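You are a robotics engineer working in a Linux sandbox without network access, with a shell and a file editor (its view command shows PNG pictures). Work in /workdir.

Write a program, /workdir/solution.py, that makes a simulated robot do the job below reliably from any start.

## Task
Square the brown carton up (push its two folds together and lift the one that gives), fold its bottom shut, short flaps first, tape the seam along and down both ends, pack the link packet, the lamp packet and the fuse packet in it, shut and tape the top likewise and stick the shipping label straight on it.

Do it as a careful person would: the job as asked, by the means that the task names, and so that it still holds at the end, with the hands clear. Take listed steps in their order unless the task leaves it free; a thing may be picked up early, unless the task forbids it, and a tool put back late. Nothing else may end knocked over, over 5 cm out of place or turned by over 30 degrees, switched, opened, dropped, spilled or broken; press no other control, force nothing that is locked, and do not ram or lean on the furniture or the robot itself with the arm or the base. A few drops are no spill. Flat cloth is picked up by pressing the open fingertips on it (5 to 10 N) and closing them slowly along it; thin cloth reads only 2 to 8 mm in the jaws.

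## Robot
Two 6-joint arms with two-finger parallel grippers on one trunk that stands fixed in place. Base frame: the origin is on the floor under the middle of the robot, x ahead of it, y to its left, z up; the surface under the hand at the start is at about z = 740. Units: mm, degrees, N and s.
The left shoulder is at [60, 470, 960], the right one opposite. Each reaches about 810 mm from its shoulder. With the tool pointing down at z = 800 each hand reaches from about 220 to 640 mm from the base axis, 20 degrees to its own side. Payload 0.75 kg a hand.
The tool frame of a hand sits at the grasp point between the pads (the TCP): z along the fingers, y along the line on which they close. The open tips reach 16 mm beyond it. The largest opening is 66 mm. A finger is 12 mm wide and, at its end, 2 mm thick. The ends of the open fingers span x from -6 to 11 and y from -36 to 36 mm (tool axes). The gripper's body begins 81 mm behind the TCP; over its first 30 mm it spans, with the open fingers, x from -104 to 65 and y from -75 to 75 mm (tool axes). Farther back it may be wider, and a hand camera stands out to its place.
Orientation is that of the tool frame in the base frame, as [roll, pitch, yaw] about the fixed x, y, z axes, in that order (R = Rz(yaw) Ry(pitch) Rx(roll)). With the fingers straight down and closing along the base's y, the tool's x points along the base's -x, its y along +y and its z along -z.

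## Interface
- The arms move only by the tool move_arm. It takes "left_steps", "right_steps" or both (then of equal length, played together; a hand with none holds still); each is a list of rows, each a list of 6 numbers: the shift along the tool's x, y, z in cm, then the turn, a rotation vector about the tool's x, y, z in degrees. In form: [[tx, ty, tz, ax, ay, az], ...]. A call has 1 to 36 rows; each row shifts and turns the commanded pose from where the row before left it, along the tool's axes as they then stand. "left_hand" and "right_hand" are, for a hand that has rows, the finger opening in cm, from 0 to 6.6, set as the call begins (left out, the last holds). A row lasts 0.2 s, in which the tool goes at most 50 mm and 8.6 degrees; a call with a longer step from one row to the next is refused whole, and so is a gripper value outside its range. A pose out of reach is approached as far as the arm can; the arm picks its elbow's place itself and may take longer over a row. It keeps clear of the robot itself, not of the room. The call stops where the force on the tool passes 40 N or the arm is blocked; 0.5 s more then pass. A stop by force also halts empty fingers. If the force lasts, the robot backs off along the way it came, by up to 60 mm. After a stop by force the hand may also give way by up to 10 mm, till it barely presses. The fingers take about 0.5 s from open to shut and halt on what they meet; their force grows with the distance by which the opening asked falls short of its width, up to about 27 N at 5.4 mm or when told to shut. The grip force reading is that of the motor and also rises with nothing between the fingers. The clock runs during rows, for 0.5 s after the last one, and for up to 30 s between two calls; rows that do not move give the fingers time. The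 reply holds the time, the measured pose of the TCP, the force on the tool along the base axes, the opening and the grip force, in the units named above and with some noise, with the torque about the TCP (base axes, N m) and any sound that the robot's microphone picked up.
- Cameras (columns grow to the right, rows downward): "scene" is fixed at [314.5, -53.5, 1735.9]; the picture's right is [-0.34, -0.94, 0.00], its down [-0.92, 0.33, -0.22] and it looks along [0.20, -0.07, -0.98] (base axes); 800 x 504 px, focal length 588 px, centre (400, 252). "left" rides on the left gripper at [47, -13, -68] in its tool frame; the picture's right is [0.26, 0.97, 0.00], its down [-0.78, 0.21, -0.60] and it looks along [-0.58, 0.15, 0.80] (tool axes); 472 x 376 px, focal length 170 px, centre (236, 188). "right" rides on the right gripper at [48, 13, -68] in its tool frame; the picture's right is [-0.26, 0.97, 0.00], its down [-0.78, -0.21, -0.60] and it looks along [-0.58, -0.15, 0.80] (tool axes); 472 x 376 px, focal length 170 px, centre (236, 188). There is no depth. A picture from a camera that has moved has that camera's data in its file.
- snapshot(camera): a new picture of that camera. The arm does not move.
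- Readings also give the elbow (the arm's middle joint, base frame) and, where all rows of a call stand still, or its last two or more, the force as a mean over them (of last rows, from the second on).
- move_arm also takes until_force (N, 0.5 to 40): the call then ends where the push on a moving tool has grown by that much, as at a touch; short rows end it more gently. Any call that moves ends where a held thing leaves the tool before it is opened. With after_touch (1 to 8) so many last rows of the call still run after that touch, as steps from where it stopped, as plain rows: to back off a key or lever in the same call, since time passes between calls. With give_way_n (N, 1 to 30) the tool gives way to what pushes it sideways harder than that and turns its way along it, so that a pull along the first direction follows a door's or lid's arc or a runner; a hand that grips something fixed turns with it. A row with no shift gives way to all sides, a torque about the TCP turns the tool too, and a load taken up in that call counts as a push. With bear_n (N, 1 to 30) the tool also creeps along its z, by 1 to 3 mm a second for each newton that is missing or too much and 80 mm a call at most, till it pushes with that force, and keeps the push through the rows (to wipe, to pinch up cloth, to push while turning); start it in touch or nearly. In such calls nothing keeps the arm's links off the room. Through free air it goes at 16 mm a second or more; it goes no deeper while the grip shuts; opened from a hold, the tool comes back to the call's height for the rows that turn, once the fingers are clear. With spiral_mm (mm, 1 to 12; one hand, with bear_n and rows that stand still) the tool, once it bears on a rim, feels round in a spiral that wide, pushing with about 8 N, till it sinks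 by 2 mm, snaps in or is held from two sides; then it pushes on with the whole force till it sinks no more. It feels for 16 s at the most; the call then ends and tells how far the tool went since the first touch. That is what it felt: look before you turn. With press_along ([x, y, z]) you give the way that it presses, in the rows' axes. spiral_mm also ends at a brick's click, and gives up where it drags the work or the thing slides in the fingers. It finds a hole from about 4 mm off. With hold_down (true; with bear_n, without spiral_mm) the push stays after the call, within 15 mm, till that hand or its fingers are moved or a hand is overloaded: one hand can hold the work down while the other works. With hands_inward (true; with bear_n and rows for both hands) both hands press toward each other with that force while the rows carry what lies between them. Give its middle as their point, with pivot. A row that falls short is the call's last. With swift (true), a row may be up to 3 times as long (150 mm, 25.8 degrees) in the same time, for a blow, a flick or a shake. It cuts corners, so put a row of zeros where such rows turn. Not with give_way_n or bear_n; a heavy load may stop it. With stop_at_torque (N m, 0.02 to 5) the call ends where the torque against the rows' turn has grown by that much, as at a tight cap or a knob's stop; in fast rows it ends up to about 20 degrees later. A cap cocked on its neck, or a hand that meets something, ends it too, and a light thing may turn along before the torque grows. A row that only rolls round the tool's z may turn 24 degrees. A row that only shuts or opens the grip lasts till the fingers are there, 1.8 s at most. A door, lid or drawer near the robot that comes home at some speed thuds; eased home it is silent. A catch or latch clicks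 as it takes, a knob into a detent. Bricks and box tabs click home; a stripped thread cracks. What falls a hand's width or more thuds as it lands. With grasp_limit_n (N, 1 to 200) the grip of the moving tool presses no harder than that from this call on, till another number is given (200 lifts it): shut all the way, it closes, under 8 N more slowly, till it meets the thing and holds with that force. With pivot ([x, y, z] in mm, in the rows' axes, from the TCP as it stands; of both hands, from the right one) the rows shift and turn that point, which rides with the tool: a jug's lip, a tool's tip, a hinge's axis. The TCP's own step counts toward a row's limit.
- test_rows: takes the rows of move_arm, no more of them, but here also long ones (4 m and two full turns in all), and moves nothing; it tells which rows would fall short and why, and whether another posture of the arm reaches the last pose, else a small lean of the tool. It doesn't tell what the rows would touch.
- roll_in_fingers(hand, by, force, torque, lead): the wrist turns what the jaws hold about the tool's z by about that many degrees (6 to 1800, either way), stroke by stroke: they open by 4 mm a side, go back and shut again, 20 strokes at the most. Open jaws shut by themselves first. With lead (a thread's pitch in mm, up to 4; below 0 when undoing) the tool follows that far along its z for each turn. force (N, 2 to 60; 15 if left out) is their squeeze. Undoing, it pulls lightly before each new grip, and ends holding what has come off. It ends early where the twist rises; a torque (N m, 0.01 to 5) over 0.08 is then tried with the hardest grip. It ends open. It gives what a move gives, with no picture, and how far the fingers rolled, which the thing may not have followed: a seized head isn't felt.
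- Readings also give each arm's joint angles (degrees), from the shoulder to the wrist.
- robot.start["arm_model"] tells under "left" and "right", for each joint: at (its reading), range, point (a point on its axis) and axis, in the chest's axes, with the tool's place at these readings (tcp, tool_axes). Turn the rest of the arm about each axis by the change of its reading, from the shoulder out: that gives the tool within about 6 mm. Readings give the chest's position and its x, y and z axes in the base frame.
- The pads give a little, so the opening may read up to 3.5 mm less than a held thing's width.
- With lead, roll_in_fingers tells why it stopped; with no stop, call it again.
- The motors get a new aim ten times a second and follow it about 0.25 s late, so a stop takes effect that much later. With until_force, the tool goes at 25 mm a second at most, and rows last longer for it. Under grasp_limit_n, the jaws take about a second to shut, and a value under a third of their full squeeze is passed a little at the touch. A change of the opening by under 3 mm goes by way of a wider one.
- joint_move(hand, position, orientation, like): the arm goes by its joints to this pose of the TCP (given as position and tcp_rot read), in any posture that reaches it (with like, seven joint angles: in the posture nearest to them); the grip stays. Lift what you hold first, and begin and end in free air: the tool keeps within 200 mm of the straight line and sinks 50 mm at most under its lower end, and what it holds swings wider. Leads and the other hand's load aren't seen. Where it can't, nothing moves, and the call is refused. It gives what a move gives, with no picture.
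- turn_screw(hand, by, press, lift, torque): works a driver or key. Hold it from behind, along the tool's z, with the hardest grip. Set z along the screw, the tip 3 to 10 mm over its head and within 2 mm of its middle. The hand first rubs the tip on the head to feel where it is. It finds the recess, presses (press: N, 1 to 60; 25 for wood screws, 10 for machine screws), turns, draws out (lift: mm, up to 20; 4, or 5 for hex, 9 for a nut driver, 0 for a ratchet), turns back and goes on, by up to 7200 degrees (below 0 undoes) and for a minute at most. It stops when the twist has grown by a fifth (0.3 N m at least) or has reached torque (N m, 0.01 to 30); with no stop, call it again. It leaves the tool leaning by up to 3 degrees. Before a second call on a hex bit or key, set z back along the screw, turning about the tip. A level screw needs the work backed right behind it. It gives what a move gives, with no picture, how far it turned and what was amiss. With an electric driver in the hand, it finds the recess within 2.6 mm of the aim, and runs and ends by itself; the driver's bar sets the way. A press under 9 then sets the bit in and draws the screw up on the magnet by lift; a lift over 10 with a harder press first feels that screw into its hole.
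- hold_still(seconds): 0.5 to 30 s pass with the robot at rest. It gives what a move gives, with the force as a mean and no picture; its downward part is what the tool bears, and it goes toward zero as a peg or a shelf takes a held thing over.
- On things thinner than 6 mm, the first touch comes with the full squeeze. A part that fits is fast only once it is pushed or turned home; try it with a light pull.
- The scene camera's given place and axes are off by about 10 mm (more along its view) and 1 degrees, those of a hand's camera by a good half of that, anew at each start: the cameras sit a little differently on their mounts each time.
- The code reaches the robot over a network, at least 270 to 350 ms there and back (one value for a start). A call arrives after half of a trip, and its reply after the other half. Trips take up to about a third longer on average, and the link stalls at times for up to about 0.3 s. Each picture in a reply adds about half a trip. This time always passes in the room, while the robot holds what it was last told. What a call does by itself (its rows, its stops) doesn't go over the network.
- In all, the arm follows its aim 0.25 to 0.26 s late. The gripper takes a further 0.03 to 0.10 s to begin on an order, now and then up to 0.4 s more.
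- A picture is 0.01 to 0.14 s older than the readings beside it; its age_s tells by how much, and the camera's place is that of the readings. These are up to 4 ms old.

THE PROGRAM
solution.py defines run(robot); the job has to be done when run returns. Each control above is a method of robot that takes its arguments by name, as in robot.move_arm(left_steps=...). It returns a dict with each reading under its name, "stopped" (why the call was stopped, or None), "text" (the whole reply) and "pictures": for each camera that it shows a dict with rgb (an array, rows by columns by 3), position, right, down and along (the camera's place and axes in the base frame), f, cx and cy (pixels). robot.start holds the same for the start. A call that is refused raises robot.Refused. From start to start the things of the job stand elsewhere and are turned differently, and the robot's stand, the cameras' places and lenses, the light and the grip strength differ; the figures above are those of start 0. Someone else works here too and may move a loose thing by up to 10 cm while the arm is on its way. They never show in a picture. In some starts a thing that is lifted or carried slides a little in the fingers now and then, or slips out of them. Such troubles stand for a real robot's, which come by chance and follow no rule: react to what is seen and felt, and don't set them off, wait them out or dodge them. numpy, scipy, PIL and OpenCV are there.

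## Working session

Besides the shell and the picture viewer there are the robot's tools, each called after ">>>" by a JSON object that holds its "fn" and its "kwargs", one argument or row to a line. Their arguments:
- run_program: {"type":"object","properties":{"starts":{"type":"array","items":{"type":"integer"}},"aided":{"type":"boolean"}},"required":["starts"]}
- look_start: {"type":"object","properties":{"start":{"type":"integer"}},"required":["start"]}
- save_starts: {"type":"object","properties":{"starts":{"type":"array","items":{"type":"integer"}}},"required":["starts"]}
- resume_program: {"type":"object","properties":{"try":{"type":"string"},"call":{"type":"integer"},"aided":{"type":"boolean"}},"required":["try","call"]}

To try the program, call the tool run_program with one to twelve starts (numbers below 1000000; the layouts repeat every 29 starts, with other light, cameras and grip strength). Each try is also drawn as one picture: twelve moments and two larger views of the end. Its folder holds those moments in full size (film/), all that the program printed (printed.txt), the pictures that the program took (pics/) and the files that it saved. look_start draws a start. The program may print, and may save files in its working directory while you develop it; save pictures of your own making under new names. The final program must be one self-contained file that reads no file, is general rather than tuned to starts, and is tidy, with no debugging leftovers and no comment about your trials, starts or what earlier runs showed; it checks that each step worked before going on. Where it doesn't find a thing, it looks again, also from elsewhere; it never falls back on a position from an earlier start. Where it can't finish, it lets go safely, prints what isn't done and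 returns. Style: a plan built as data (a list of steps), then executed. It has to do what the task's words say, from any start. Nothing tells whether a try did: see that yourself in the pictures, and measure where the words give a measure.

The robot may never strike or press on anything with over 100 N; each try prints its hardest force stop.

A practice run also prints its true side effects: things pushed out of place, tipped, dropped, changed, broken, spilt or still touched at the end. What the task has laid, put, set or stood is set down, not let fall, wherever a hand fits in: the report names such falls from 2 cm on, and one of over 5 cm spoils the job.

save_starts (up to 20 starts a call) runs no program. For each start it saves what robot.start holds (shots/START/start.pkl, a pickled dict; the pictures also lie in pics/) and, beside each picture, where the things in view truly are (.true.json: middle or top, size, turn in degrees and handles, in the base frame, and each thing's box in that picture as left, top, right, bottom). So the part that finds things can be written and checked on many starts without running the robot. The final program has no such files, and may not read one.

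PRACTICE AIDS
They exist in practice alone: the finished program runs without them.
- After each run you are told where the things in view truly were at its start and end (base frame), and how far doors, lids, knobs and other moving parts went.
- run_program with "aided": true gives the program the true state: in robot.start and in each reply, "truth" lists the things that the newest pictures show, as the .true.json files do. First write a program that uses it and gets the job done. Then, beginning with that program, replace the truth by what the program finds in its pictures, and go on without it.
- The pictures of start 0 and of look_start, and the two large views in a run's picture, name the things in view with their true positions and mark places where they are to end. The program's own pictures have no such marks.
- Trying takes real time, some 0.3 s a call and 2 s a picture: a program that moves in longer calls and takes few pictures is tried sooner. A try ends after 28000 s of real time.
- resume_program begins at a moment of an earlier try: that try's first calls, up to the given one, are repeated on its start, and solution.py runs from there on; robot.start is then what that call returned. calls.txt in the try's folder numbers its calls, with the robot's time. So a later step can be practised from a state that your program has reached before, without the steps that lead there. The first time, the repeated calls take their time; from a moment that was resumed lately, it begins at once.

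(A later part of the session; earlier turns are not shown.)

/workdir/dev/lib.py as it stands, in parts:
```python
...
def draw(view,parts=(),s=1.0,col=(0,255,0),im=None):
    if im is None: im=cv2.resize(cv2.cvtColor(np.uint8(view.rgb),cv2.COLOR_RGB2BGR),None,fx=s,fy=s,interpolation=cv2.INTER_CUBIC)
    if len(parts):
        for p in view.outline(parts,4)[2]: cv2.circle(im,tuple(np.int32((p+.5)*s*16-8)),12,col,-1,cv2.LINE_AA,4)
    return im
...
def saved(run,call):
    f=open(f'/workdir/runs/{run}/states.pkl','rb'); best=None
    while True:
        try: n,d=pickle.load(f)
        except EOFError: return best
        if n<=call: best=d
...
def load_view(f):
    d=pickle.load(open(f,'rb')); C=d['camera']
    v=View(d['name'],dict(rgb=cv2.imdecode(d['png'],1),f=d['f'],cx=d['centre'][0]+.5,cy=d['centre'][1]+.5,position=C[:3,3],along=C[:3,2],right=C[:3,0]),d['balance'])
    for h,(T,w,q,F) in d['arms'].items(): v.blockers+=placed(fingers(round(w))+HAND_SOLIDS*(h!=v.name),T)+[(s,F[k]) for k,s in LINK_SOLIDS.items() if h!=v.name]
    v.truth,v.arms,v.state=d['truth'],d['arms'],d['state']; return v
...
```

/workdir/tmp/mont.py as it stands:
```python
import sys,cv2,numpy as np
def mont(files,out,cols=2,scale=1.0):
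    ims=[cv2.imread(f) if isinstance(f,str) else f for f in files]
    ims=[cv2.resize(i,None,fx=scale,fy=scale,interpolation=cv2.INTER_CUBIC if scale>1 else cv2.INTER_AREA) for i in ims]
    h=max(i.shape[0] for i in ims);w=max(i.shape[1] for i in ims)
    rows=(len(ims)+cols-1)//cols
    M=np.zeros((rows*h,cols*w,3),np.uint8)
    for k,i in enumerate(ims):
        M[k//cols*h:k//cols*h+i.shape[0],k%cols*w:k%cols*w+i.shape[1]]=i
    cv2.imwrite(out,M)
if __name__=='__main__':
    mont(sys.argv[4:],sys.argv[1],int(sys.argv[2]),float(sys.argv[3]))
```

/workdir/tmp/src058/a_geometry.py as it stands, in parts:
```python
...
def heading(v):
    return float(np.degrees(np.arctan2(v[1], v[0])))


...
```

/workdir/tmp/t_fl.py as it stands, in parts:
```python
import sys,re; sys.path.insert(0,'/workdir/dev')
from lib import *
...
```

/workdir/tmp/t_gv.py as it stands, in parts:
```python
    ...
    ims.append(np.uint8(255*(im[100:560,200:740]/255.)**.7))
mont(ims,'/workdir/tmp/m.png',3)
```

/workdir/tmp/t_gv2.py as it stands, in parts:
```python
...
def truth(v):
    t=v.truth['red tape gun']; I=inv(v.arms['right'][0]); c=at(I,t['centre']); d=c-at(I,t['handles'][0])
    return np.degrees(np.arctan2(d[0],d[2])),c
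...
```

```bash
cd /workdir; cat src/g_packets.py src/f_bench.py
```

```text
# ---------------------------------------------------------------- the packets

WORK_ZONE = block((0, 900), (-800, 118), (TABLE, TABLE + 175))
BEDS = {"link": (30.0, 7.0), "lamp": (-30.0, 7.0), "fuse": (0.0, 44.0)}    # along the carton, and height
DARKEST = {"link": -1.7, "lamp": -0.85, "fuse": -0.85}     # darker than this, shaded card has a packet's colour


def raised(tool, height):
    """The same pose with the fingertips at a height over the table."""
    return shifted(tool, Z * (TABLE + height - at(tool, TIP)[2]))


def moving_holds(name, side=0):
    """Tool poses on a packet for carrying it about, the handiest first; side leans them across it."""
    return [tips_at((0, 0, PACKETS[name][2] - 19 + abs(side) / 6), spin(Y * side) @ tilted(tilt, toward))
            for tilt in (0, 20, -20, 38, -38, 50, 59) for toward in (90, -90)]


def packing_holds(name):
    """Shallow holds near one end, with which the hand fits between the carton's flaps."""
    hold = tips_at((0, 21, PACKETS[name][2] - 12), tilted(0, 90))
    return [hold, pose(R=spin(Z * 180)) @ hold]


def open_hand(tool, opening=66):
    return placed(fingers(opening) + HAND_SOLIDS, tool)


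class Packing(Bench):
    """Moving the packets out of the way, and into the carton."""

    def can_take(self, hand, tool, others):
        """Whether an open hand can come down to this pose between the other things."""
        return (all(self.arms[hand].postures(shifted(tool, step)) for step in (0 * Z, 65 * Z, 8 * X))
                and clearance(open_hand(tool), others + placed(FURNITURE, np.eye(4))) > 3
                and self.arms[hand].entry([shifted(tool, 65 * Z), tool]) is not None)

    def awkward(self, name, place, others):
        """0 for a packet that lies aside, ready for packing; 1 if the left hand can take it with ease; else 2."""
        T, zones = on_table(*place), [(WORK_ZONE, np.eye(4)), (LEFT_LANE, on_table(*self.stations["flat"]))]
        if clearance(parts_of(name, place), zones) > 0 and any(
                self.can_take("left", T @ hold, others + zones[:1]) for hold in packing_holds(name)):
            return 0
        return 1 if any(self.can_take("left", T @ hold, others) for hold in moving_holds(name)[:6]) else 2

    def free_places(self, name, others):
        """Places with room for a packet and fingers: those at the far left first, from the robot outward."""
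        for gap_wanted, across, turn, along in itertools.product(
                (22, 17), range(-50, -420, -20), (0, 90), range(22, 330, 8)):
            T = self.table @ pose((along + turn / 4, across + turn / 5, 0), spin(Z * turn))
            place = np.r_[T[:2, 3], heading(T[:, 0])]
            if clearance(parts_of(name, place), others) > gap_wanted:
                yield place

    def next_shift(self, levels):
        """A packet, hand, hold and new place with which the table gets tidier or, failing that, the row closer."""
        for closing, side, wanted, name in itertools.product((False, True), (0, 14, -14), (0, 1), levels):
            if levels[name] + wanted if closing else levels[name] <= wanted:
                continue
            others, T = self.things(name), on_table(*self.places[name])
            holds = [(hand, hold) for hold in moving_holds(name, side) for hand in HANDS[:1 + wanted]
                     if self.can_take(hand, T @ hold, others)][:4]
            for place in self.free_places(name, others) if holds else ():
                if closing and place[0] > T[0, 3] - 12 or self.awkward(name, place, others) > wanted:
                    continue
                for (hand, hold), turn in itertools.product(holds, (0, 180)):
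                    if self.can_take(hand, on_table(*place + turn * Z) @ hold, others):
                        return name, hand, hold, place + turn * Z
        raise Trouble("there is no way to move the packets aside")

    def make_room(self):
        """Lay the packets that are still loose at the left, out of the carton's way."""
        loose = [name for name in PACKETS if name not in self.packed]
        for _ in range(10):
            self.park()
            self.find(*loose)
            levels = {name: self.awkward(name, self.places[name], self.things(name, "carton")) for name in loose}
            if not any(levels.values()):
                return
            name, hand, hold, place = self.next_shift(levels)
            self.pick_packet(name, hand, hold)
            self.set_packet(name, hand, place)
        raise Trouble("the packets are still in the way")

    def pick_packet(self, name, hand, hold):
        arm, thought = self.arms[hand], self.places[name]
        tool = on_table(*thought) @ hold
        self.reach(**{hand: [shifted(tool, 65 * Z), tool], hand + "_hand": 6.6})
        self.find(name, hands=(hand,))
        place = self.places[name]
        place[2] = thought[2] + wrap(place[2] - thought[2], 180)
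        if np.linalg.norm(place - thought) > 15:
            raise Trouble(f"the {name} packet has moved")
        tool = on_table(*place) @ hold
        self.move(**{hand: shifted(tool, 28 * Z)})
        self.settle(hand)
        self.move(**{hand: tool}, speed=60)
        self.grip(6, 18, **{hand: 0})
        if abs(arm.opening + 1.5 - PACKETS[name][0]) > 5:
            raise Trouble(f"the {name} packet is not in the fingers")
        arm.held, self.taken[hand] = [(PACKET_SOLIDS[name], inv(hold))], (name, self.places.pop(name))
        self.move(**{hand: shifted(tool, 65 * Z)}, speed=90, carrying=True)

    def still_holding(self, hand, width):
        if abs(self.arms[hand].opening - width) > 8:
            raise Trouble(f"the {self.taken[hand][0]} has slipped out of the fingers")

    def set_packet(self, name, hand, place):
        tool = on_table(*place, 1) @ inv(self.arms[hand].held[0][1])
        self.reach(**{hand: [shifted(tool, 65 * Z), tool]}, carrying=True)
        self.still_holding(hand, PACKETS[name][0])
        self.move(**{hand: tool}, speed=70, carrying=True)
        self.let_go(hand, PACKETS[name][0] + 12)
        self.places[name] = place
        self.move(**{hand: shifted(tool, 65 * Z)})

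    def way_in(self, name):
        """Tool poses that bring a packet, low end first, from over the carton down to its bed."""
        def over(x, side):
            lean = pose(R=spin(-Y * side) @ spin(X * 15))
            lowest, tips = at(lean, PACKET_SOLIDS[name].points)[:, 2].min(), at(lean @ hold, TIP)
            return on_table(*self.carton[PLACE]) @ pose((x, 25 - tips[1], height - lowest)) @ lean @ hold

        (along, height), hold = BEDS[name], packing_holds(name)[0]
        bed = over(along, 6 * np.sign(along))
        return [raised(over(-15, 6), 225), raised(bed, 125), bed]

    def seen_inside(self, name):
        """Whether a packet shows in the carton."""
        floor = [(block((-85, 85), (-55, 55), (30, 70)), on_table(*self.carton[PLACE]))]
        mouth = [(block((-100, 100), (-70, 70), (170, 171)), floor[0][1])]
        for view in self.views("left"):
            distance = np.linalg.norm(view.camera[:3, 3] - floor[0][1][:3, 3])
            seen = view.shows(name) * (view.tone[..., 2] > DARKEST[name])
            if (seen * view.cover(floor) * view.cover(mouth)).sum() * (distance / view.f) ** 2 > 500:
                return True
        return False

    def seen_outside(self, name):
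        share, place = find_packet(self.views("left"), name)
        return share > 0.3 and np.linalg.norm((place - self.carton[PLACE])[:2]) > 110

    def pack(self, name):
        self.park()
        if self.seen_outside(name) or not self.seen_inside(name):
            self.make_room()
            T, others = on_table(*self.places[name]), self.things(name)
            holds = [hold for hold in packing_holds(name) if self.can_take("left", T @ hold, others)]
            if not holds:
                raise Trouble(f"there is no room to take the {name} packet")
            self.pick_packet(name, "left", holds[0])
            self.locate()
            self.reach(left=self.way_in(name), carrying=True)
            self.still_holding("left", PACKETS[name][0])
            self.locate("left")
            way = self.way_in(name)
            self.move(left=way[0], carrying=True)
            self.settle("left")
            self.move(left=way[1:], speed=60, carrying=True)
            self.let_go("left", PACKETS[name][0] + 10)
            self.move(left=way[1::-1], speed=90)
            if not self.seen_inside(name):
                raise Trouble(f"the {name} packet does not show in the carton")
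        self.packed.append(name)
        self.places.pop(name, None)


# ---------------------------------------------------------------- the bench

SURVEY = {"left": ((430, 150, 920, 45, -135, -135), (440, 70, 940, 45, -60, -60), (400, -30, 900, 30, -60, -90),
                   (340, 210, 930, 45, -60, 135), (500, -30, 910, 45, -90, 90), (310, -100, 930, 30, -60, 45)),
          "right": ((460, -470, 970, 30, -105, 120), (330, -260, 920, 30, -15, 45), (420, -20, 920, 30, -30, 30),
                    (460, -370, 920, 30, 60, -105), (390, -40, 910, 15, 150, -45), (420, -200, 910, 30, 165, -90))}
# Places from which a hand's camera overlooks its side of the table.
LOOKOUTS = {"left": ((320, 190, 1010, 0, 0, 0), (400, 230, 1020, 10, -90, -70), (310, 20, 1060, 0, 0, -20)),
            "right": ((330, -480, 1000, 0, 0, 0), (440, -440, 1020, 15, 90, 80), (420, -640, 980, 0, 0, 60))}


class Bench(Body):
    """The robot with its cameras, and what it knows of the things on the table."""

    def __init__(self, robot):
        super().__init__(robot)
        self.balance, self.places, self.taken = {}, {}, {}
        self.scene = self.table = self.carton = None
        self.surveys, self.creased = 0, set()

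    def things(self, *but):
        """The solids of what lies on the table; the carton is taken as one lump."""
        parts = [part for name, place in self.places.items() if name not in but for part in parts_of(name, place)]
        if "carton" not in but:
            corners = np.vstack([at(T, solid.points) for solid, T in carton_model(self.carton)[1]])
            parts.append((Solid(corners), np.eye(4)))
        return parts

    def obstacles(self):
        if self.carton is None:
            return super().obstacles() + [(FURNITURE[0], pose(Z * 90))]
        return super().obstacles() + self.things()

    def let_go(self, hand, opening):
        self.grip(**{hand: opening})
        self.arms[hand].held = []
        self.taken.pop(hand, None)

    def look(self, name):
        view = View(name, self.robot.snapshot(camera=name)["pictures"][name], self.balance.get(name))
        self.balance[name] = view.balance
        if name in HANDS:
            arm = self.arms[name]
            arm.q = view.q = arm.refine(view.given @ inv(arm.given_mount), arm.q)
            view.camera = arm.now @ arm.mount
        elif self.scene is not None:
            view.camera = self.scene
        if self.scene is not None:
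            for arm in self.arms.values():
                unseen = [*HAND_SOLIDS, *LINK_SOLIDS.values()] * (arm.name == name)
                view.blockers += [part for part in arm.parts(arm.q) if part[0] not in unseen]
        return view

    def views(self, *names):
        return [self.look(name) for name in ("scene",) + names]

    def survey(self):
        """Look at the table from many places and calibrate arms and cameras on it."""
        self.scene = self.carton = None
        self.park()
        views = self.views(*HANDS)
        for name in HANDS:
            for stand in SURVEY[name]:
                tool = pose(stand[:3] + Z * 15 * self.surveys, tilted(*stand[3:]))
                self.swing({name: self.arms[name].solve(tool, UPRIGHT)})
                views.append(self.look(name))
            self.park(name)
        self.surveys += 1
        places, shares = calibrate(self, views)
        if np.percentile(shares, 20) < 0.3 or np.median(shares) < 0.5:
            raise Trouble("the pictures of the flat carton do not agree")
        self.scene, self.table = views[0].camera, on_table(*places["table"])
        self.carton = flat_state(places["carton"])
        self.find(*FINDERS)

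    def seek(self, hands, judge):
        """Judge pictures from where the hands are, then from elsewhere, till judge is content."""
        if judge(self.views(*hands)):
            return True
        free = [name for name in hands if not self.arms[name].held and not self.arms[name].push.any()]
        for stands in zip(*(LOOKOUTS[name] for name in free)):
            self.reach(**{name: pose(stand[:3], tilted(*stand[3:])) for name, stand in zip(free, stands)},
                       **{name + "_hand": 6.6 for name in free})
            if judge(self.views(*hands)):
                return True
        return False

    def find(self, *names, hands=HANDS):
        """Look where packets, gun or label are now."""
        missing = list(names)

        def judge(views):
            for name in list(missing):
                share, place = FINDERS[name](views)
                if share > 0.3:
                    self.places[name] = place
                    missing.remove(name)
            return not missing

        if not self.seek(hands, judge):
            raise Trouble("cannot find the " + " or the ".join(missing))

    def locate(self, *hands, skew=2.0, flaps=None, rolls=()):
        """Look where the carton is now and how it is bent; gives how far it is from where it was thought.

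        skew and flaps tell how unsure those angles are; rolls are other ways in which it may stand.
        """
        before = self.carton
        spread = np.r_[14, 14, 4, 0, skew, np.zeros(8)]
        spread[FLAPS[self.upper_end]] = flaps or 0

        def judge(views):
            guesses = [np.r_[before[PLACE], roll, before[SKEW:]] for roll in (before[ROLL], *rolls)]
            how = (spread, "card tape", "table grey")
            share, state = best_fit(views, carton_shape, guesses, *how)
            if share < 0.75:
                if self.upper_end in self.creased and flaps:
                    guesses += [with_flaps(before, self.upper_end, angle) for angle in (15, 50, 90)]
                guesses = [state] + [align(views, carton_shape, guess, *how) for guess in guesses if skew]
                guesses += [flat_state(find_flat(views))] * int(before[ROLL] == 0)
                share, state = best_fit(views, carton_shape, guesses, *how)
            if share > 0.35:
                state[SKEW + 1:] = np.minimum(state[SKEW + 1:], 90)
                self.carton = state if 7 < state[SKEW] < 168 else flat_state(state[PLACE])
            return share > 0.35

        if not self.seek(hands, judge):
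            raise Trouble("cannot make out the carton")
        return np.linalg.norm((self.carton - before)[PLACE] * (1, 1, 2))

    @property
    def upper_end(self):
        """-1 while the carton's bottom is up, else 1."""
        return -1 if self.carton[ROLL] < 0 else 1

    @property
    def middle(self):
        return carton_model(self.carton)[0]

    @property
    def rim(self):
        """The middle of the upper long hinges' plane: x to the right along the seam, y away, z up."""
        return pose(self.middle[:3, 3] + 48 * Z, spin(Z * self.carton[2]))
```

```bash
cd /workdir; cat src/b_arms.py
```

```text
# ---------------------------------------------------------------- arms

class Trouble(Exception):
    """A step did not work."""


JOINTS = [0, 1, 3, 4, 5, 6]
FRICTION = np.array([0.08, 0.65, 0.35, 0.2, 0.2, 0.15])       # degrees that a moving joint trails
LINK_LOADS = ((1, 0.8, (12, 0, 207)), (2, 0.79, (0, 0, 106)), (3, 0.42, (0, 0, 51)),
              (4, 0.42, (0, 0, 47)), (5, 0.6, (-8, 0, -110)))
SAG = np.array([0, 0.11, 0.13, 0.7, 0.2, 3.0])                 # degrees for each N m of own weight
GIVE = np.array([0.78, 0.13, 0.15, 0.7, 0.4, 3.0])             # degrees for each N m from outside
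DOWN = aim(-Z, x=-X)
PARK = {"left": pose((330, 380, 1020), DOWN), "right": pose((330, -560, 1020), DOWN)}
UPRIGHT = np.array([0, 0, 0, 0, 60, 0])
STRIDE = np.array([4.5, 4.5, 6, 13, 11, 16])                   # degrees in a row through free air
OTHER = {"left": "right", "right": "left"}
HEEL, TOE = np.array([10.0, 0.0, 15.0]), np.array([0.0, 0.0, 15.0])   # the tips' two corners
TIP = np.array([5.0, 0.0, 16.0])                               # middle of the fingertips, tool axes
HAND_SOLIDS = [block((-22, 30), (-75, 75), (-112, -81)), block((-30, 30), (-30, 30), (-225, -110)),
               block((-130, -62), (-32, 32), (-165, -105)), block((36, 62), (-26, 26), (-95, -64))]
LINK_SOLIDS = {1: block((-30, 85), (-45, 45), (60, 330)), 2: block((-30, 30), (-45, 45), (-30, 200)),
               3: block((-35, 35), (-40, 40), (0, 120))}
BEAM = block((-200, 160), (-600, 600), (400, 860))             # the robot's own body
# The table, the beam, and the back of the table, where the leaflet leans.
FURNITURE = [block((0, 1200), (-1200, 1200), (400, TABLE)), BEAM,
             Solid([(x, y, z) for x, z in ((665, TABLE), (1200, TABLE), (790, 1080), (1200, 1080)) for y in (-560, 20)])]


@functools.cache
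def fingers(opening):
    corners = [(0, -1, 15), (10, -1, 15), (0, 1, 15), (10, 1, 15), (-22, 4, -55), (26, 4, -55),
               (-22, 24, -55), (26, 28, -55), (-20, 4, -81), (20, 4, -81), (-20, 22, -81), (20, 22, -81)]
    return [Solid([(x, side * (opening / 2 + y), z) for x, y, z in corners]) for side in (1, -1)]


def finger_end(opening, side):
    """The wedge that a finger's end shows to the cameras."""
    corners = [(0.35, -0.9, 13.7), (9.9, -0.9, 13.7), (0.35, 0.6, 13.7), (9.9, 0.6, 13.7),
               (-11.4, 2.25, -20), (16.6, 2.25, -20), (-11.4, 10, -20), (16.6, 15.5, -20)]
    return Solid([(x, side * (opening / 2 + y), z) for x, y, z in corners])


def tilted(tilt, toward, yaw=None):
    """Tool axes: fingers down, turned by yaw, then leant so that they point toward a heading.

    Without a yaw, the camera ends up under the hand.
    """
    return spin(spin(Z * toward) @ -Y * tilt) @ spin(Z * (toward if yaw is None else yaw)) @ DOWN


def tips_at(point, R, spot=TIP):
    """The tool pose that puts the fingertips, or another spot of the tool, at a place."""
    return pose(np.asarray(point, float) - R @ spot, R)


def by_hand(moments):
    """Turn a list of {hand: value} into {hand: list of values}."""
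    return {name: [moment[name] for moment in moments] for name in moments[0]}


def past_straight(rows):
    """Rows of both arms' joints, changed so that a wrist passes its straight pose in one row of its own."""
    rows[1:-1, :, 4] = np.copysign(np.maximum(abs(rows[1:-1, :, 4]), 11.5), rows[1:-1, :, 4])
    passed = [rows[0]]
    for before, after in zip(rows, rows[1:]):
        crossing = (before * after < 0) & (np.arange(6) == 4)
        passed += [np.where(crossing, after, before)] * bool(crossing.any()) + [after]
    return np.array(passed)


class Arm:
    """One arm: its kinematics, what its readings are off by, and what it was last told."""

    def __init__(self, name, start):
        model = start["arm_model"][name]
        points = np.array(model["point"])
        upper = points[3] - points[1]
        self.name = name
        self.sign = np.sign(model["axis"][0][2])
        self.shoulder = points[1] + np.round(start["chest position"])
        self.upper = np.linalg.norm(upper)
        self.fore = np.linalg.norm(points[5] - points[3])
        self.hand = np.linalg.norm(model["tcp"] - points[5])
        ahead = spin(Z * self.sign * model["at"][0]) @ X
        self.crook = np.degrees(np.arctan2(upper @ ahead, upper[2])) - model["at"][1]
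        self.limits = np.array(model["range"])[JOINTS]
        self.axes = np.array([Z * self.sign, Y, Y, Z * self.sign, Y, Z * self.sign])
        self.links = np.array([self.shoulder, 0 * Z, spin(Y * self.crook) @ Z * self.upper,
                               Z * (self.fore - 100), Z * 100, Z * self.hand])
        self.base, self.offset = np.eye(4), np.zeros(6)
        self.habits = np.column_stack([FRICTION, -np.ones(6), np.zeros(6)])
        self.doubt = np.tile(np.diag([0.15, 0.3, 0.2]) ** 2, (6, 1, 1))
        self.spot, self.held, self.way_out = TIP, [], []
        self.read(start)
        self.slacken()
        picture = start["pictures"][name]
        self.given_mount = inv(self.told) @ camera_pose(picture)
        self.mount = self.given_mount

    def read(self, reply):
        turn = Rotation.from_euler("xyz", reply[self.name + "_tcp_rot"], degrees=True)
        tool = pose(reply[self.name + "_position"], turn.as_matrix())
        coarse = np.array(reply[self.name + "_joint angles"])[JOINTS]
        self.q = self.refine(tool, coarse)
        self.opening = reply[self.name + "_gripper_width"]
        self.force = np.array(reply[self.name + "_ft_force"])

    def frames(self, q):
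        T, frames = np.eye(4), []
        for link, axis, angle in zip(self.links, self.axes, q):
            T = T @ pose(link, spin(axis * angle))
            frames.append(T)
        return frames

    def jacobian(self, q):
        """Tool shift in mm and turn in degrees for one degree of each joint."""
        frames = self.frames(q)
        axes = np.array([F[:3, :3] @ a for F, a in zip(frames, self.axes)])
        levers = np.array([frames[-1][:3, 3] - F[:3, 3] for F in frames])
        return np.vstack([np.radians(np.cross(axes, levers)).T, axes.T])

    def refine(self, tool, q):
        """Joint readings near q that give this tool reading."""
        for _ in range(3):
            now, J = self.frames(q)[-1], self.jacobian(q)
            miss = np.r_[tool[:3, 3] - now[:3, 3], spin_of(tool[:3, :3] @ now[:3, :3].T)]
            q = q + np.linalg.solve(J.T @ J + 0.3 * np.eye(6), J.T @ miss)
        return q

    def place(self, q):
        """Where the tool truly is at these joint readings."""
        return self.base @ self.frames(q + self.offset)[-1]

    @property
    def now(self):
        return self.place(self.q)

    @property
    def aimed(self):
        return self.place(self.goal)

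    def postures(self, tool):
        """All joint readings, elbow up, that truly put the tool there."""
        T = inv(self.base) @ tool
        wrist = T[:3, 3] - self.hand * T[:3, 2] - self.shoulder
        bend = (wrist @ wrist - self.upper ** 2 - self.fore ** 2) / (2 * self.upper * self.fore)
        if abs(bend) > 1:
            return []
        bend = np.arccos(bend)
        lift = np.arctan2(np.hypot(*wrist[:2]), wrist[2]) - np.arctan2(
            self.fore * np.sin(bend), self.upper + self.fore * np.cos(bend))
        lift, bend, swing = np.degrees(lift), np.degrees(bend), heading(wrist)
        R = (spin(Z * swing) @ spin(Y * (lift + bend))).T @ T[:3, :3]
        found = []
        for way in (1, -1):
            roll, pitch = heading(way * R[:, 2]), way * np.degrees(np.arccos(np.clip(R[2, 2], -1, 1)))
            twist = heading(((spin(Z * roll) @ spin(Y * pitch)).T @ R)[:, 0])
            q = np.array([swing * self.sign, lift - self.crook, bend + self.crook,
                          roll * self.sign, pitch, twist * self.sign]) - self.offset
            if (q > self.limits[:, 0] + 2).all() and (q < self.limits[:, 1] - 2).all() and q[2] > 20:
                found.append(q)
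        return found

    def solve(self, tool, near):
        found = self.postures(tool)
        if not found:
            raise Trouble(f"the {self.name} hand cannot reach {tool[:3, 3].round()}")
        return min(found, key=lambda q: abs(q - near).sum())

    def onward(self, q, tool, most=60):
        """The next joint readings on a way."""
        then = self.solve(tool, q)
        if abs(then - q).max() > most:
            raise Trouble(f"the {self.name} wrist would have to flip")
        return then

    def effort(self, q):
        """How unhandy a posture is: far from the present one, twisted, or near a joint's limit."""
        return abs(q - self.goal).sum() + 3 * abs(q[3]) + 40 * max(0, abs(q).max() - 145)

    def entry(self, way):
        """The handiest posture at the first pose from which the others can be reached in turn, or None."""
        if not all(self.postures(tool) for tool in way):
            return None
        for first in sorted(self.postures(way[0]), key=self.effort):
            with contextlib.suppress(Trouble):
                q = first
                for start, end in zip(way, way[1:]):
                    rows = int(np.max(np.divide(gap(start, end), (30, 6)))) + 1
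                    for row in range(rows):
                        q = self.onward(q, blend(start, end, (row + 1) / rows), 35)
                return first
        return None

    def parts(self, q):
        """The solids of the fingers, the hand, the links and what is held."""
        frames = [self.base @ F for F in self.frames(q + self.offset)]
        return (placed(fingers(round(self.opening)) + HAND_SOLIDS, frames[-1])
                + [(solid, frames[link]) for link, solid in LINK_SOLIDS.items()]
                + [(solid, frames[-1] @ T) for solid, T in self.held])

    def sag(self, q):
        frames, torque = self.frames(q), np.zeros(6)
        for link, mass, centre in LINK_LOADS:
            point = at(frames[link], centre)
            for j, F in enumerate(frames[:link + 1]):
                lever, axis = point - F[:3, 3], F[:3, :3] @ self.axes[j]
                torque[j] += 0.00981 * mass * (lever[0] * axis[1] - lever[1] * axis[0])
        return SAG * torque

    def traits(self):
        """What keeps each joint from its command: friction, weight and a bias. habits are their gains."""
        return np.column_stack([self.lean, self.sag(self.goal), np.ones(6)])

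    def learn(self):
        """Refit the habits to where a move through free air has ended."""
        traits = self.traits()
        spread = np.einsum("jik,jk->ji", self.doubt, traits)
        gain = spread / ((spread * traits).sum(1, keepdims=True) + 0.35 ** 2)
        self.habits = self.habits + gain * np.clip(self.goal - self.q, -1.2, 1.2)[:, None]
        self.doubt = self.doubt - gain[:, :, None] * spread[:, None, :]

    def give(self, q, force, spot):
        """How much further the joints must be sent for a spot of the tool to bear a force."""
        J, lever = self.jacobian(q), self.frames(q)[-1][:3, :3] @ spot
        return GIVE * (np.degrees(J[:3].T @ force) + J[3:].T @ np.cross(lever, force)) / 1000

    def order(self, q):
        """The pose to command, clear of the beam, so that the soft joints arrive at q and push as they should."""
        bent = self.give(q, self.push, self.spot)
        step = q + bent - self.goal - self.bent
        self.anchored &= abs(q - self.goal).max() < 0.01
        self.lean = np.clip(np.where(abs(step) < 1e-3, 0.7, 1.0) * self.lean + step / 0.25, -1, 1) * (not self.anchored)
        self.goal, self.bent = q, bent
        told = self.frames(q + (self.habits * self.traits()).sum(1) + bent + self.trim)[-1]
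        return shifted(told, (X + Z) * max(0, 4 - clearance(placed(HAND_SOLIDS, told), [(BEAM, np.eye(4))])))

    def anchor(self):
        """Aim at where the hand now rests, so that it pushes just as it is told till it is sent elsewhere."""
        if self.postures(self.now):
            self.goal, self.trim, self.anchored = self.q.copy(), np.zeros(6), True

    def slacken(self):
        """At the start and after a stop, the command is only about where the arm stands."""
        self.goal, self.told = self.q.copy(), self.frames(self.q)[-1]
        self.lean, self.trim, self.bent = np.zeros((3, 6))
        self.push, self.known, self.anchored = np.zeros(3), False, False


class Body:
    """Both arms, moved by true tool poses."""

    def __init__(self, robot):
        self.robot = robot
        self.arms = {name: Arm(name, robot.start) for name in HANDS}
        self.left, self.right = self.arms["left"], self.arms["right"]

    def take(self, reply):
        for arm in self.arms.values():
            arm.read(reply)
        return reply["stopped"] or next((line for line in reply["text"].splitlines() if "out of reach" in line), None)

    def wait(self, seconds=0.5):
        self.take(self.robot.hold_still(seconds=seconds))

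    def hop(self, name, q):
        """Go a short way by the robot's own joint move: it passes a straight wrist, and the command is then known."""
        arm = self.arms[name]
        told = arm.order(q)
        turn = Rotation.from_matrix(told[:3, :3]).as_euler("xyz", degrees=True)
        with contextlib.suppress(self.robot.Refused):
            stopped = self.take(self.robot.joint_move(hand=name, position=told[:3, 3].tolist(),
                                                      orientation=turn.tolist(), like=np.insert(q, 2, 0).tolist()))
            arm.told, arm.known = told, True
            if stopped:
                arm.slacken()
                raise Trouble(f"a move was stopped: {stopped}")

    def obstacles(self):
        """What the arms have to keep clear of, as (solid, pose) parts."""
        return placed(FURNITURE, np.eye(4))

    def routes(self, goals):
        """Ways by the joints to the goals, as rows: the straight one first, then higher and wider ones."""
        ends = {name: (self.arms[name].goal, q) for name, q in goals.items()}
        rise = np.array([0, -9, 0, 0, 0, 0])
        steps = sorted(itertools.product(range(4), repeat=2), key=sum)
        for wide, (first, last) in itertools.product((False, True), steps):
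            stops = []
            for name, (start, end) in ends.items():
                rest = self.arms[name].solve(PARK[name], UPRIGHT)[:3]
                stops.append([start, start + first * rise, *[np.r_[rest, q[3:]] for q in (start, end) if wide],
                              end + last * rise, end])
            stops = np.swapaxes(stops, 0, 1)
            rows = [np.linspace(a, b, int(np.ceil(np.linalg.norm((b - a) / STRIDE, axis=1).max())) + 1)[1:]
                    for a, b in zip(stops, stops[1:])]
            yield dict(zip(goals, np.swapaxes(past_straight(np.vstack([stops[:1], *rows])), 0, 1)))

    def room(self, route, obstacles):
        """By how much a route keeps farther from everything than it has to."""
        kept = []
        for row in zip(*route.values()):
            parts = {name: arm.parts(dict(zip(route, row)).get(name, arm.goal)) for name, arm in self.arms.items()}
            kept.append([clearance(parts[name], obstacles + parts[OTHER[name]]) for name in route])
        kept = np.array(kept)
        away = 3 * np.arange(len(kept))[:, None] - 4
        return (kept - np.minimum(np.minimum(kept[0] + away, kept[-1] + away[::-1]), 22)).min()

    def follow(self, route, **options):
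        """Play a route's rows, with a hop wherever a wrist is about straight."""
        straight = {name: rows[:-1, 4] * rows[1:, 4] < 60 for name, rows in route.items()}
        cuts = np.flatnonzero(np.any(list(straight.values()), 0)) + 1
        for start, end in zip([0, *cuts], [*cuts, None]):
            self.play({name: [(q, np.zeros(3)) for q in rows[start:end]] for name, rows in route.items()}, **options)
            for name in route:
                if end and straight[name][end - 1]:
                    self.hop(name, route[name][end])

    def swing(self, goals, **options):
        """Go through free air by the joints, round what is in the way."""
        obstacles, best = self.obstacles(), (-np.inf, None)
        for route in self.routes(goals):
            best = max(best, (self.room(route, obstacles), route), key=lambda tried: tried[0])
            if best[0] >= 0:
                break
        if best[0] < -14:
            raise Trouble(f"there is no free way for the {' and '.join(goals)} hand")
        for arm in map(self.arms.get, goals):
            arm.trim, arm.push = np.zeros(6), np.zeros(3)
            if not arm.known:
                self.hop(arm.name, arm.goal)
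        self.follow({name: np.array([*rows[:-1], 0.3 * rows[-2:][0] + 0.7 * rows[-1], rows[-1]])
                     for name, rows in best[1].items()}, **options)
        for arm in map(self.arms.get, goals):
            if abs(arm.q - arm.goal).max() > 20:
                arm.slacken()
                raise Trouble(f"the {arm.name} arm has taken another posture")
            if not arm.held:
                arm.learn()

    def park(self, *names):
        goals = {name: self.arms[name].solve(PARK[name], UPRIGHT) for name in names or HANDS}
        goals = {name: q for name, q in goals.items() if abs(q - self.arms[name].goal).max() > 1}
        if goals:
            self.swing(goals)

    def reach(self, left=None, right=None, **options):
        """Swing to the first of a hand's poses, in a posture in which it can go on through the others."""
        goals = {name: self.arms[name].entry(np.reshape(way, (-1, 4, 4)))
                 for name, way in zip(HANDS, (left, right)) if way is not None}
        for name, q in goals.items():
            if q is None:
                raise Trouble(f"the {name} hand cannot reach all that it has to")
        self.swing(goals, **options)

    def move(self, left=None, right=None, push=None, speed=140.0, turn=28.0, rest=0, **options):
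        """Move along straight lines through tool poses; both hands keep in step.

        push gives, for a hand, the force that it is to bear with: one, or one for each pose.
        """
        ways = {}
        for name, way in zip(HANDS, (left, right)):
            arm = self.arms[name]
            if way is not None or name in (push or {}):
                poses = np.reshape(arm.aimed if way is None else way, (-1, 4, 4))
                forces = np.reshape((push or {}).get(name, arm.push), (-1, 3))
                ways[name] = [(arm.aimed, arm.push)] + [(poses[:k + 1][-1], forces[:k + 1][-1])
                                                        for k in range(max(len(poses), len(forces)))]
        legs = max(map(len, ways.values()))
        ways = {name: way + way[-1:] * (legs - len(way)) for name, way in ways.items()}
        track = {name: [(self.arms[name].goal, None)] for name in ways}
        for i in range(1, legs):
            spans = [(*gap(way[i - 1][0], way[i][0]), np.linalg.norm(way[i][1] - way[i - 1][1]))
                     for way in ways.values()]
            rows = max(1, int(np.ceil(np.max(np.divide(spans, (speed, turn, 15))) / 0.2 - 1e-6)))
            for name, way in ways.items():
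                (start, first), (end, last) = way[i - 1:i + 1]
                for share in np.arange(1, rows + 1) / rows:
                    q = self.arms[name].onward(track[name][-1][0], blend(start, end, share))
                    track[name].append((q, first + share * (last - first)))
        self.play({name: goals[1:] + goals[-1:] * rest for name, goals in track.items()}, **options)

    def play(self, track, carrying=False, **options):
        """Send joint goals with their pushes, one for each row.

        The move goes on after a row that falls just a little short and, unless it is carrying, after losing hold.
        """
        done, count = 0, len(next(iter(track.values())))
        for _ in range(count + 3):
            part, rows, told = range(done, min(count, done + 36)), {}, {}
            for name, goals in track.items():
                arm, steps = self.arms[name], []
                for i in part:
                    q, arm.push = goals[i]
                    told[name, i] = arm.order(q)
                    step, arm.told = inv(arm.told) @ told[name, i], told[name, i]
                    steps.append(np.r_[step[:3, 3] / 10, spin_of(step)])
                rows[name + "_steps"] = np.array(steps)
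            longest = max((np.linalg.norm(r.reshape(-1, 2, 3), axis=2) / (4.95, 8.5)).max() for r in rows.values())
            extra = {"swift": True} if longest > 1 else {}
            stopped = self.take(self.robot.move_arm(**{k: r.tolist() for k, r in rows.items()}, **options, **extra))
            done = part.stop
            if stopped:
                row, short = re.search(r"row (\d+)", stopped), re.search(r"short by ([\d.]+) mm and ([\d.]+)", stopped)
                if not (float(short[1]) + 3 * float(short[2]) < 14 if short else "left the tool" in stopped and not carrying):
                    break
                done = min(part.start + int(row[1]), done) if row else done
                for arm in map(self.arms.get, track):
                    arm.told, arm.known = told[arm.name, done - 1] if short else arm.frames(arm.q)[-1], False
                done -= not short
            if done == count:
                return
        for name in track:
            self.arms[name].slacken()
        raise Trouble(f"a move was stopped: {stopped}")

    def stay(self, names, rows=1, **options):
        self.play({name: [(self.arms[name].goal, self.arms[name].push)] * rows for name in names}, **options)

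    def grip(self, rows=3, limit=None, **openings):
        """Set finger openings, in mm."""
        options = {name + "_hand": width / 10 for name, width in openings.items()}
        if limit:
            options["grasp_limit_n"] = limit
        self.stay(openings, rows, **options)

    def settle(self, *names, within=2.2, tries=2):
        """Trim the commands of hands in free air till they stand where they were sent."""
        for _ in range(tries):
            late = [self.arms[n] for n in names
                    if np.max(np.divide(gap(self.arms[n].now, self.arms[n].aimed), (1, 0.5))) > within]
            if not late:
                return
            for arm in late:
                miss = arm.goal - arm.q
                arm.trim = arm.trim + 0.8 * miss
                arm.lean = np.where(abs(miss) > 0.1, np.sign(miss), arm.lean) / 0.7
            self.stay([arm.name for arm in late])

    def make_up(self, name):
        """Trim the command of a hand that bears down by what its force reading lacks."""
        arm = self.arms[name]
        arm.trim = arm.trim + arm.give(arm.goal, Z * np.clip((arm.push + arm.force)[2], -8, 8), arm.spot)
        self.stay([name])

    def withdraw(self, *names):
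        """Stop pushing, leave by the way out if there is one, then draw back and up as far as the hands can go."""
        self.move(push={name: np.zeros(3) for name in names})
        for name in names:
            arm = self.arms[name]
            way_out, arm.way_out = arm.way_out, []
            if len(way_out):
                self.move(**{name: way_out}, speed=50)
            back = arm.aimed @ pose(-30 * Z)
            for way in ([back, shifted(back, 60 * Z)], [back], [shifted(arm.aimed, 25 * Z)]):
                with contextlib.suppress(Trouble):
                    self.move(**{name: way}, speed=80)
                    break
```

```bash
cd /workdir; cat dev/lg.sh dev/tc.sh; bash dev/lg.sh 059_start10 "STEP 6" "make_room:76" | cut -c1-200; bash dev/tc.sh 059_start10 336 350
```

```text
#!/bin/bash
# lg.sh RUN FROMPATTERN [TOPATTERN]
sed -n "/$2/,/${3:-zzzz}/p" /workdir/runs/$1/log.txt | sed -E 's/ +/ /g; s/\. / /g; s/\.\]/]/g; s/\[ /[/g; s/ \]/]/g; s/-0([] ])/0\1/g' | cut -c1-170
#!/bin/bash
# tc.sh RUN FROM TO : trace lines
awk -v a=$2 -v b=$3 '{n=substr($1,2)+0} n>=a && n<=b' /workdir/runs/$1/trace.txt | sed -E 's/ +/ /g; s/\[ /[/g; s/-0([] ])/0\1/g'
STEP 6 pack the lamp packet call 329 t 596
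DO stand packing 90 call 329 t 596
[332] loc stand:217 [356 -8 -92 90 88] 0.84 err [-7.7 -2.4 -0.5 0.2 -0.2] fl [0 0 1 0] [1 2]
DO pack lamp call 332 t 596
[338] find lamp[483 272 -1]E[-6 -3 -1] fuse[384 244 68]E[-6 -1 0] [0.77, 0.8]
[341] find lamp[483 273 -1]E[-6 -2 -1] [0.79]
 [345] heard: thud
[346] loc pack:152 [357 -8 -92 90 88] 0.95 err [-7.4 -2.6 -0.4 0.2 -0.2] fl [0 12 1 0] [1 2]
 [347] stopped in row 1 (left hand): the held thing left the tool; the commanded pose is now the measured one
 at ['pack:153', 'reach:355', 'swing:333', 'follow:315'] 347
Trying to pack the lamp packet: a move was stopped: stopped in row 1 (left hand): the held thing left the tool; the commanded pose is now the measured one.
DO stand packing 90 call 354 t 632
[357] loc stand:217 [356 -8 -92 90 88] 0.84 err [-7.5 -2.2 -0.5 0.2 -0.1] fl [0 12 1 0] [0 2]
DO pack lamp call 357 t 632
 at ['pack:146', 'make_room:76', 'find:101'] 376
[339] follow:315 l [484 294 831] e[0 1 0] F[-6 2 3] w66 
[342] pick_packet:95 l [482 294 794] e[-1 0 0] F[1 -1 2] w66 
[343] pick_packet:97 l [482 292 766] e[-1 -1 0] F[1 0 2] w66 
[344] pick_packet:98 l [483 293 765] e[0 -1 -1] F[0 0 0] w51 
[345] pick_packet:102 l [484 293 833] e[1 -1 2] F[6 -3 -2] w33 thud
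[348] let_go:35 l [486 293 834] e[1 0 0] F[1 0 -4] w30 
[349] recover:17 r [328 -560 1009] e[3 0 5] F[-1 0 2] w66 
[350] withdraw:449 l [486 293 834] e[1 0 1] F[2 0 -4] w30 r [328 -559 1009] e[3 1 5] F[0 1 1] w66 
```

```bash
cd /workdir; cat > tmp/t_v.py <<'E'
import sys; sys.path.insert(0,'/workdir/dev')
from lib import *
run=sys.argv[1]; ims=[]
for n in sys.argv[2:]:
    f=glob.glob(f'/workdir/runs/{run}/v{int(n):03d}_*.pkl')[0]; v=load_view(f)
    im=draw(v); 
    if v.name!='scene': im=im[::-1,::-1].copy()
    im=cv2.resize(im,(int(im.shape[1]*400/im.shape[0]),400)); cv2.putText(im,f'{n} {v.name}',(3,14),0,.5,(0,255,255),1); ims.append(im)
    print(n,[(k.split()[0],t['centre'],t['yaw'],t.get('tilt')) for k,t in v.truth.items() if 'packet' in k])
cv2.imwrite('/workdir/tmp/m.png',np.hstack(ims))
E
ls runs/059_start10 | grep -E "v3[345]" | tr '\n' ' '; python tmp/t_v.py 059_start10 340 341 346; grep -n "table" runs/059_start10/log.txt | head; python - <<'E'
import sys; sys.path.insert(0,'/workdir/dev')
from lib import *
for s in (10,13,34,12,3,4): print(s,saved(f'059_start{s}',100)['table'][:2,3], heading(saved(f'059_start{s}',100)['table'][:,0]))
print(PACKETS)
E
```

```text
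v330_scene.pkl v331_left.pkl v332_right.pkl v334_scene.pkl v335_left.pkl v336_scene.pkl v337_left.pkl v338_right.pkl v340_scene.pkl v341_left.pkl v346_scene.pkl v355_scene.pkl v356_left.pkl v357_right.pkl v358_scene.pkl v359_left.pkl 340 [('link', [371.0, -34.0, 765.0], 91.0, 8), ('lamp', [489.0, 275.0, 759.0], 180.0, 0), ('fuse', [390.0, 245.0, 755.0], -112.0, 0)]
341 [('link', [371.0, -34.0, 765.0], 91.0, 8), ('lamp', [489.0, 275.0, 759.0], 180.0, 0), ('fuse', [390.0, 245.0, 755.0], -112.0, 0)]
346 [('link', [371.0, -34.0, 765.0], 91.0, 8), ('lamp', [609.0, 373.0, 19.0], -54.0, 180), ('fuse', [390.0, 245.0, 755.0], -112.0, 0)]
1:STEP 0 look the table over call 0 t 0
10 [240.1 324.5] -0.33928802249604695
13 [200.3 273.7] -0.27903315812729357
34 [198.8 276.7] -0.6201242236814792
12 [194.8 272.3] 0.16069815162357992
3 [343.2 250.5] -0.734718617212804
4 [291.5 277.7] 0.33545752186924127
{'link': (50.0, 110.0, 35.0), 'lamp': (52.0, 85.0, 38.0), 'fuse': (45.0, 85.0, 30.0)}
```

View /workdir/tmp/m.png

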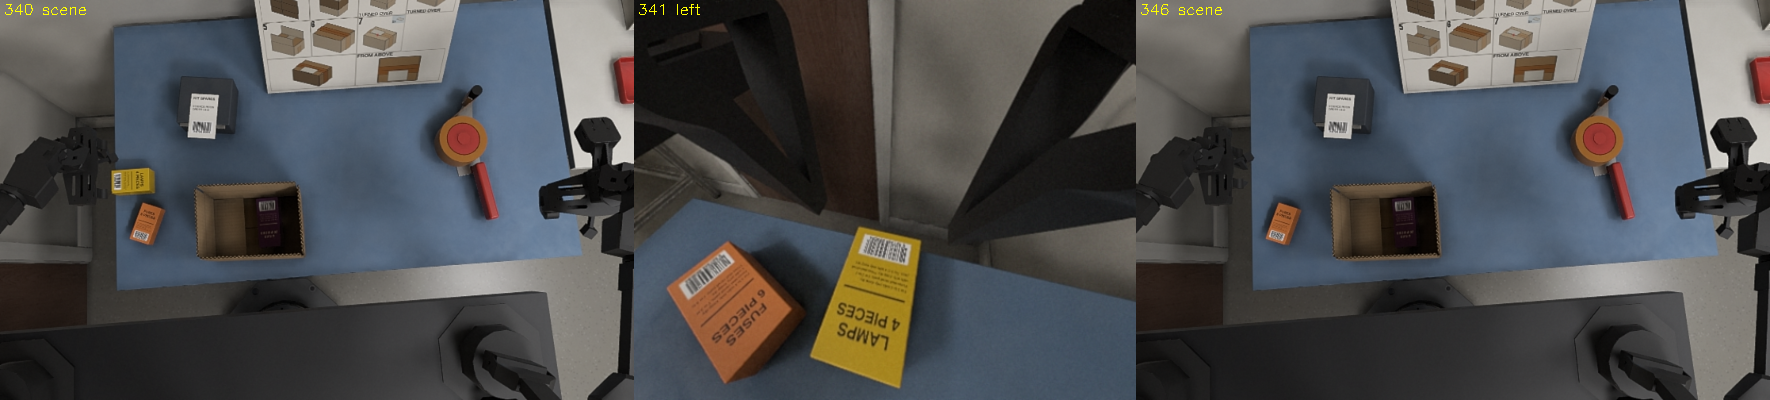

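```bash
cd /workdir; grep -E "^ *(34[3-6]) " runs/059_start10/calls.txt | cut -c1-300; echo; bash dev/lg.sh 059_start34 "STEP 1" "zzz"; bash dev/tc.sh 059_start34 40 46;  bash dev/tc.sh 059_start34 98 110
```

```text
343 613.9 s move_arm
344 615.9 s move_arm
345 618.1 s move_arm
346 618.4 s snapshot

STEP 1 lay the packets aside call 35 t 78
DO make_room call 35 t 78
[39] find link[561 -113 27]E[-1 -3 0] lamp[303 116 -9] fuse[439 -10 -61] [0.98, 0.97, 0.97]
[42] find lamp[304 114 -9] [1.0]
 at ['make_room:81', 'pick_packet:100'] 45
Trying to lay the packets aside: the lamp packet is not in the fingers.
DO make_room call 51 t 115
[54] find link[561 -113 27]E[-1 -3 0] lamp[260 51 -13] fuse[439 -10 -61] [0.95, 0.96, 0.97]
[57] find lamp[260 50 -13] [1.0]
[69] find link[561 -114 27]E[-1 -4 0] lamp[242 231 -1] fuse[439 -10 -61] [1.0, 0.98, 0.96]
[72] find fuse[438 -10 -61] [1.0]
[84] find link[561 -113 27]E[-1 -3 0] lamp[243 230 -1] fuse[316 188 -1] [1.0, 0.96, 0.86]
[87] find link[561 -114 26]E[-1 -4 -1] [0.92]
[99] find link[242 106 -2] lamp[243 231 -1] fuse[316 188 -1] [0.87, 0.84, 0.88]
[102] find link[243 104 -2] [0.87]
 [107] stopped in row 9 (left hand): the held thing left the tool; the commanded pose is now the measured one
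 at ['make_room:82', 'set_packet:110', 'reach:355', 'swing:333'] 107
Trying to lay the packets aside: a move was stopped: stopped in row 9 (left hand): the held thing left the tool; the commanded pose is now the measured one.
DO make_room call 114 t 239
[117] find link[337 166 -2]E[6 4 -1] lamp[243 231 -1] fuse[318 188 -1] [0.32, 0.96, 0.48]
 at ['make_room:80', 'next_shift:69'] 117
Trying to lay the packets aside: there is no way to move the packets aside.
FAILED
[40] follow:315 l [303 117 824] e[0 1 0] F[-4 5 1] w66 
[43] pick_packet:95 l [304 115 788] e[1 1 1] F[1 0 2] w66 
[44] pick_packet:97 l [303 115 760] e[0 1 1] F[1 0 2] w66 
[45] pick_packet:98 l [303 116 759] e[0 1 0] F[-1 3 -1] w0 
[46] recover:17 l [304 114 759] e[0 0 0] F[0 0 0] w20 
[100] follow:315 l [242 104 821] e[0 -1 0] F[-2 6 1] w64 
[103] pick_packet:95 l [242 105 784] e[-1 1 0] F[0 -2 3] w64 
[104] pick_packet:97 l [242 105 755] e[-1 1 -1] F[1 -1 3] w64 
[105] pick_packet:98 l [242 105 755] e[-1 1 -1] F[-2 3 -2] w49 
[106] pick_packet:102 l [243 104 820] e[0 0 -1] F[0 0 -5] w49 
[108] let_go:35 l [389 222 824] e[0 -1 1] F[0 0 -4] w30 
[109] recover:17 r [324 -560 1003] e[-1 0 -1] F[-2 -1 -1] w66 
[110] withdraw:449 l [390 222 825] e[1 -2 2] F[0 -1 -4] w30 r [324 -560 1003] e[-1 0 -1] F[-3 1 -2] w66 
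```

```bash
cd /workdir; bash dev/lg.sh 059_start13 "STEP 1" "zzz"; bash dev/tc.sh 059_start13 136 143;  bash dev/tc.sh 059_start13 160 168; echo 7; bash dev/lg.sh 059_start7 "DO pack lamp" "STEP 7" | grep -E "find|Try"; bash dev/tc.sh 059_start7 362 368; echo 16;  bash dev/lg.sh 059_start16 "DO pack fuse" "STEP 8" | grep -E "find|Try"; bash dev/tc.sh 059_start16 405 410
```

```text
STEP 1 lay the packets aside call 39 t 85
DO make_room call 39 t 85
[47] find link[397 -22 65]E[3 -3 0] lamp[390 146 13]E[4 -4 -1] fuse[276 155 40]E[3 -3 -1] [0.27, 0.95, 0.8]
[50] find link[396 -22 65]E[2 -3 0] [0.94]
[63] find link[460 222 1]E[5 -4 1] lamp[390 147 13]E[4 -3 -1] fuse[272 131 -57]E[-1 -27 82] [0.9, 0.88, 0.34]
[66] find lamp[390 147 13]E[4 -3 -1] [1.0]
[90] find link[459 223 0]E[4 -3 0] lamp[242 230 -1]E[5 6 0] fuse[279 120 -58]E[0 -26 81] [0.24, 0.12, 0.34]
[93] find fuse[282 143 41]E[3 -3 0] [0.95]
 at ['make_room:81', 'pick_packet:93'] 93
Trying to lay the packets aside: the fuse packet has moved.
DO make_room call 99 t 186
[114] find link[459 223 0]E[4 -3 0] lamp[242 231 -1]E[5 7 0] fuse[283 143 41]E[4 -3 0] [0.73, 0.11, 0.32]
[117] find fuse[282 144 41]E[3 -2 0] [0.87]
[133] find link[459 223 0]E[4 -3 0] lamp[233 210 -9]E[1 -17 -2] fuse[317 223 0]E[4 -2 0] [0.1, 0.95, 0.33]
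[139] find lamp[233 209 -9]E[1 -18 -2] [0.33]
 [140] left hand out of reach, approached as far as the arm can: row 18 (row 18: the arm would meet the robot's body; short by 5.0 mm and 2.0 degrees)
 [141] left hand out of reach, approached as far as the arm can: row 1 (row 1: the arm would meet the robot's body; short by 8.0 mm and 6.0 degrees)
 at ['make_room:81', 'pick_packet:95', 'move:382', 'play:416'] 141
Trying to lay the packets aside: a move was stopped: left hand out of reach, approached as far as the arm can: row 1 (row 1: the arm would meet the robot's body; short by
DO make_room call 148 t 261
[155] find link[459 222 0]E[4 -4 0] lamp[233 209 -9]E[1 -18 -2] fuse[316 223 0]E[3 -2 0] [0.1, 0.96, 0.33]
[158] find lamp[234 222 -8]E[2 -5 -1] [0.37]
 [159] left hand out of reach, approached as far as the arm can: row 1 (row 1: the arm would meet the robot's body; short by 5.0 mm and 0.0 degrees)
 [160] left hand out of reach, approached as far as the arm can: row 1 (row 1: the arm would meet the robot's body; short by 13.0 mm and 0.0 degrees)
 [161] left hand out of reach, approached as far as the arm can: row 1 (row 1: the arm would meet the robot's body; short by 4.0 mm and 0.0 degrees)
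 [163] left hand out of reach, approached as far as the arm can: row 1 (row 1: the arm would meet the robot's body; short by 7.0 mm and 0.0 degrees)
 [164] left hand out of reach, approached as far as the arm can: row 1 (row 1: the arm would meet the robot's body; short by 7.0 mm and 1.0 degrees)
 [165] left hand out of reach, approached as far as the arm can: row 1 (row 1: the arm would meet the robot's body; short by 13.0 mm and 0.0 degrees)
 at ['make_room:81', 'pick_packet:100'] 166
Trying to lay the packets aside: the lamp packet is not in the fingers.
FAILED
[137] follow:315 l [315 188 993] e[0 -2 -1] F[-4 4 -3] w66 
[142] recover:17 l [238 207 801] e[0 0 0] F[1 -2 -2] w66 
[143] recover:17 r [323 -480 985] e[-2 0 1] F[1 -1 0] w66 
[160] pick_packet:95 l [233 216 805] e[0 -5 18] F[1 -1 3] w66 
[161] settle:439 l [235 220 797] e[2 -1 10] F[1 -1 2] w66 
[162] settle:439 l [238 223 793] e[5 1 6] F[0 -2 3] w66 
[165] pick_packet:97 l [238 223 791] e[4 1 32] F[1 -1 2] w66 
[166] pick_packet:98 l [237 223 791] e[3 2 32] F[1 0 0] w17 
[167] recover:17 l [236 224 790] e[2 2 31] F[0 0 -1] w37 
[168] recover:17 r [323 -479 985] e[-2 1 1] F[2 -1 0] w66 
7
[361] find lamp[553 225 0]E[-3 -1 0] fuse[314 226 0] [0.71, 0.44]
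[364] find lamp[553 223 0]E[-3 -3 0] [0.74]
Trying to pack the lamp packet: the lamp packet is not in the fingers.
[387] find lamp[488 183 -2]E[-3 -2 -2] fuse[314 226 0] [0.45, 0.81]
[390] find lamp[488 182 -1]E[-3 -3 -1] [0.91]
[362] follow:315 l [554 246 831] e[1 0 0] F[-8 3 1] w66 
[365] pick_packet:95 l [554 243 794] e[0 -1 0] F[0 0 2] w66 
[366] pick_packet:97 l [553 243 767] e[0 -1 1] F[1 -1 2] w66 
[367] pick_packet:98 l [553 244 766] e[0 0 0] F[-5 2 -1] w0 
[368] recover:17 l [553 243 766] e[0 -1 0] F[1 0 0] w20 
16
[403] find fuse[409 279 0] [0.72]
[406] find fuse[410 280 0] [0.75]
Trying to pack the fuse packet: the fuse packet is not in the fingers.
[423] find fuse[454 229 -1] [0.96]
[426] find fuse[454 228 -1] [0.98]
[407] pick_packet:95 l [409 301 786] e[-1 1 0] F[1 -1 3] w66 
[408] pick_packet:97 l [408 302 756] e[-2 1 -2] F[0 0 1] w66 
[409] pick_packet:98 l [409 301 756] e[0 0 -2] F[5 -2 -2] w2 
[410] recover:17 l [409 301 756] e[-1 1 -2] F[3 0 -2] w22 
```

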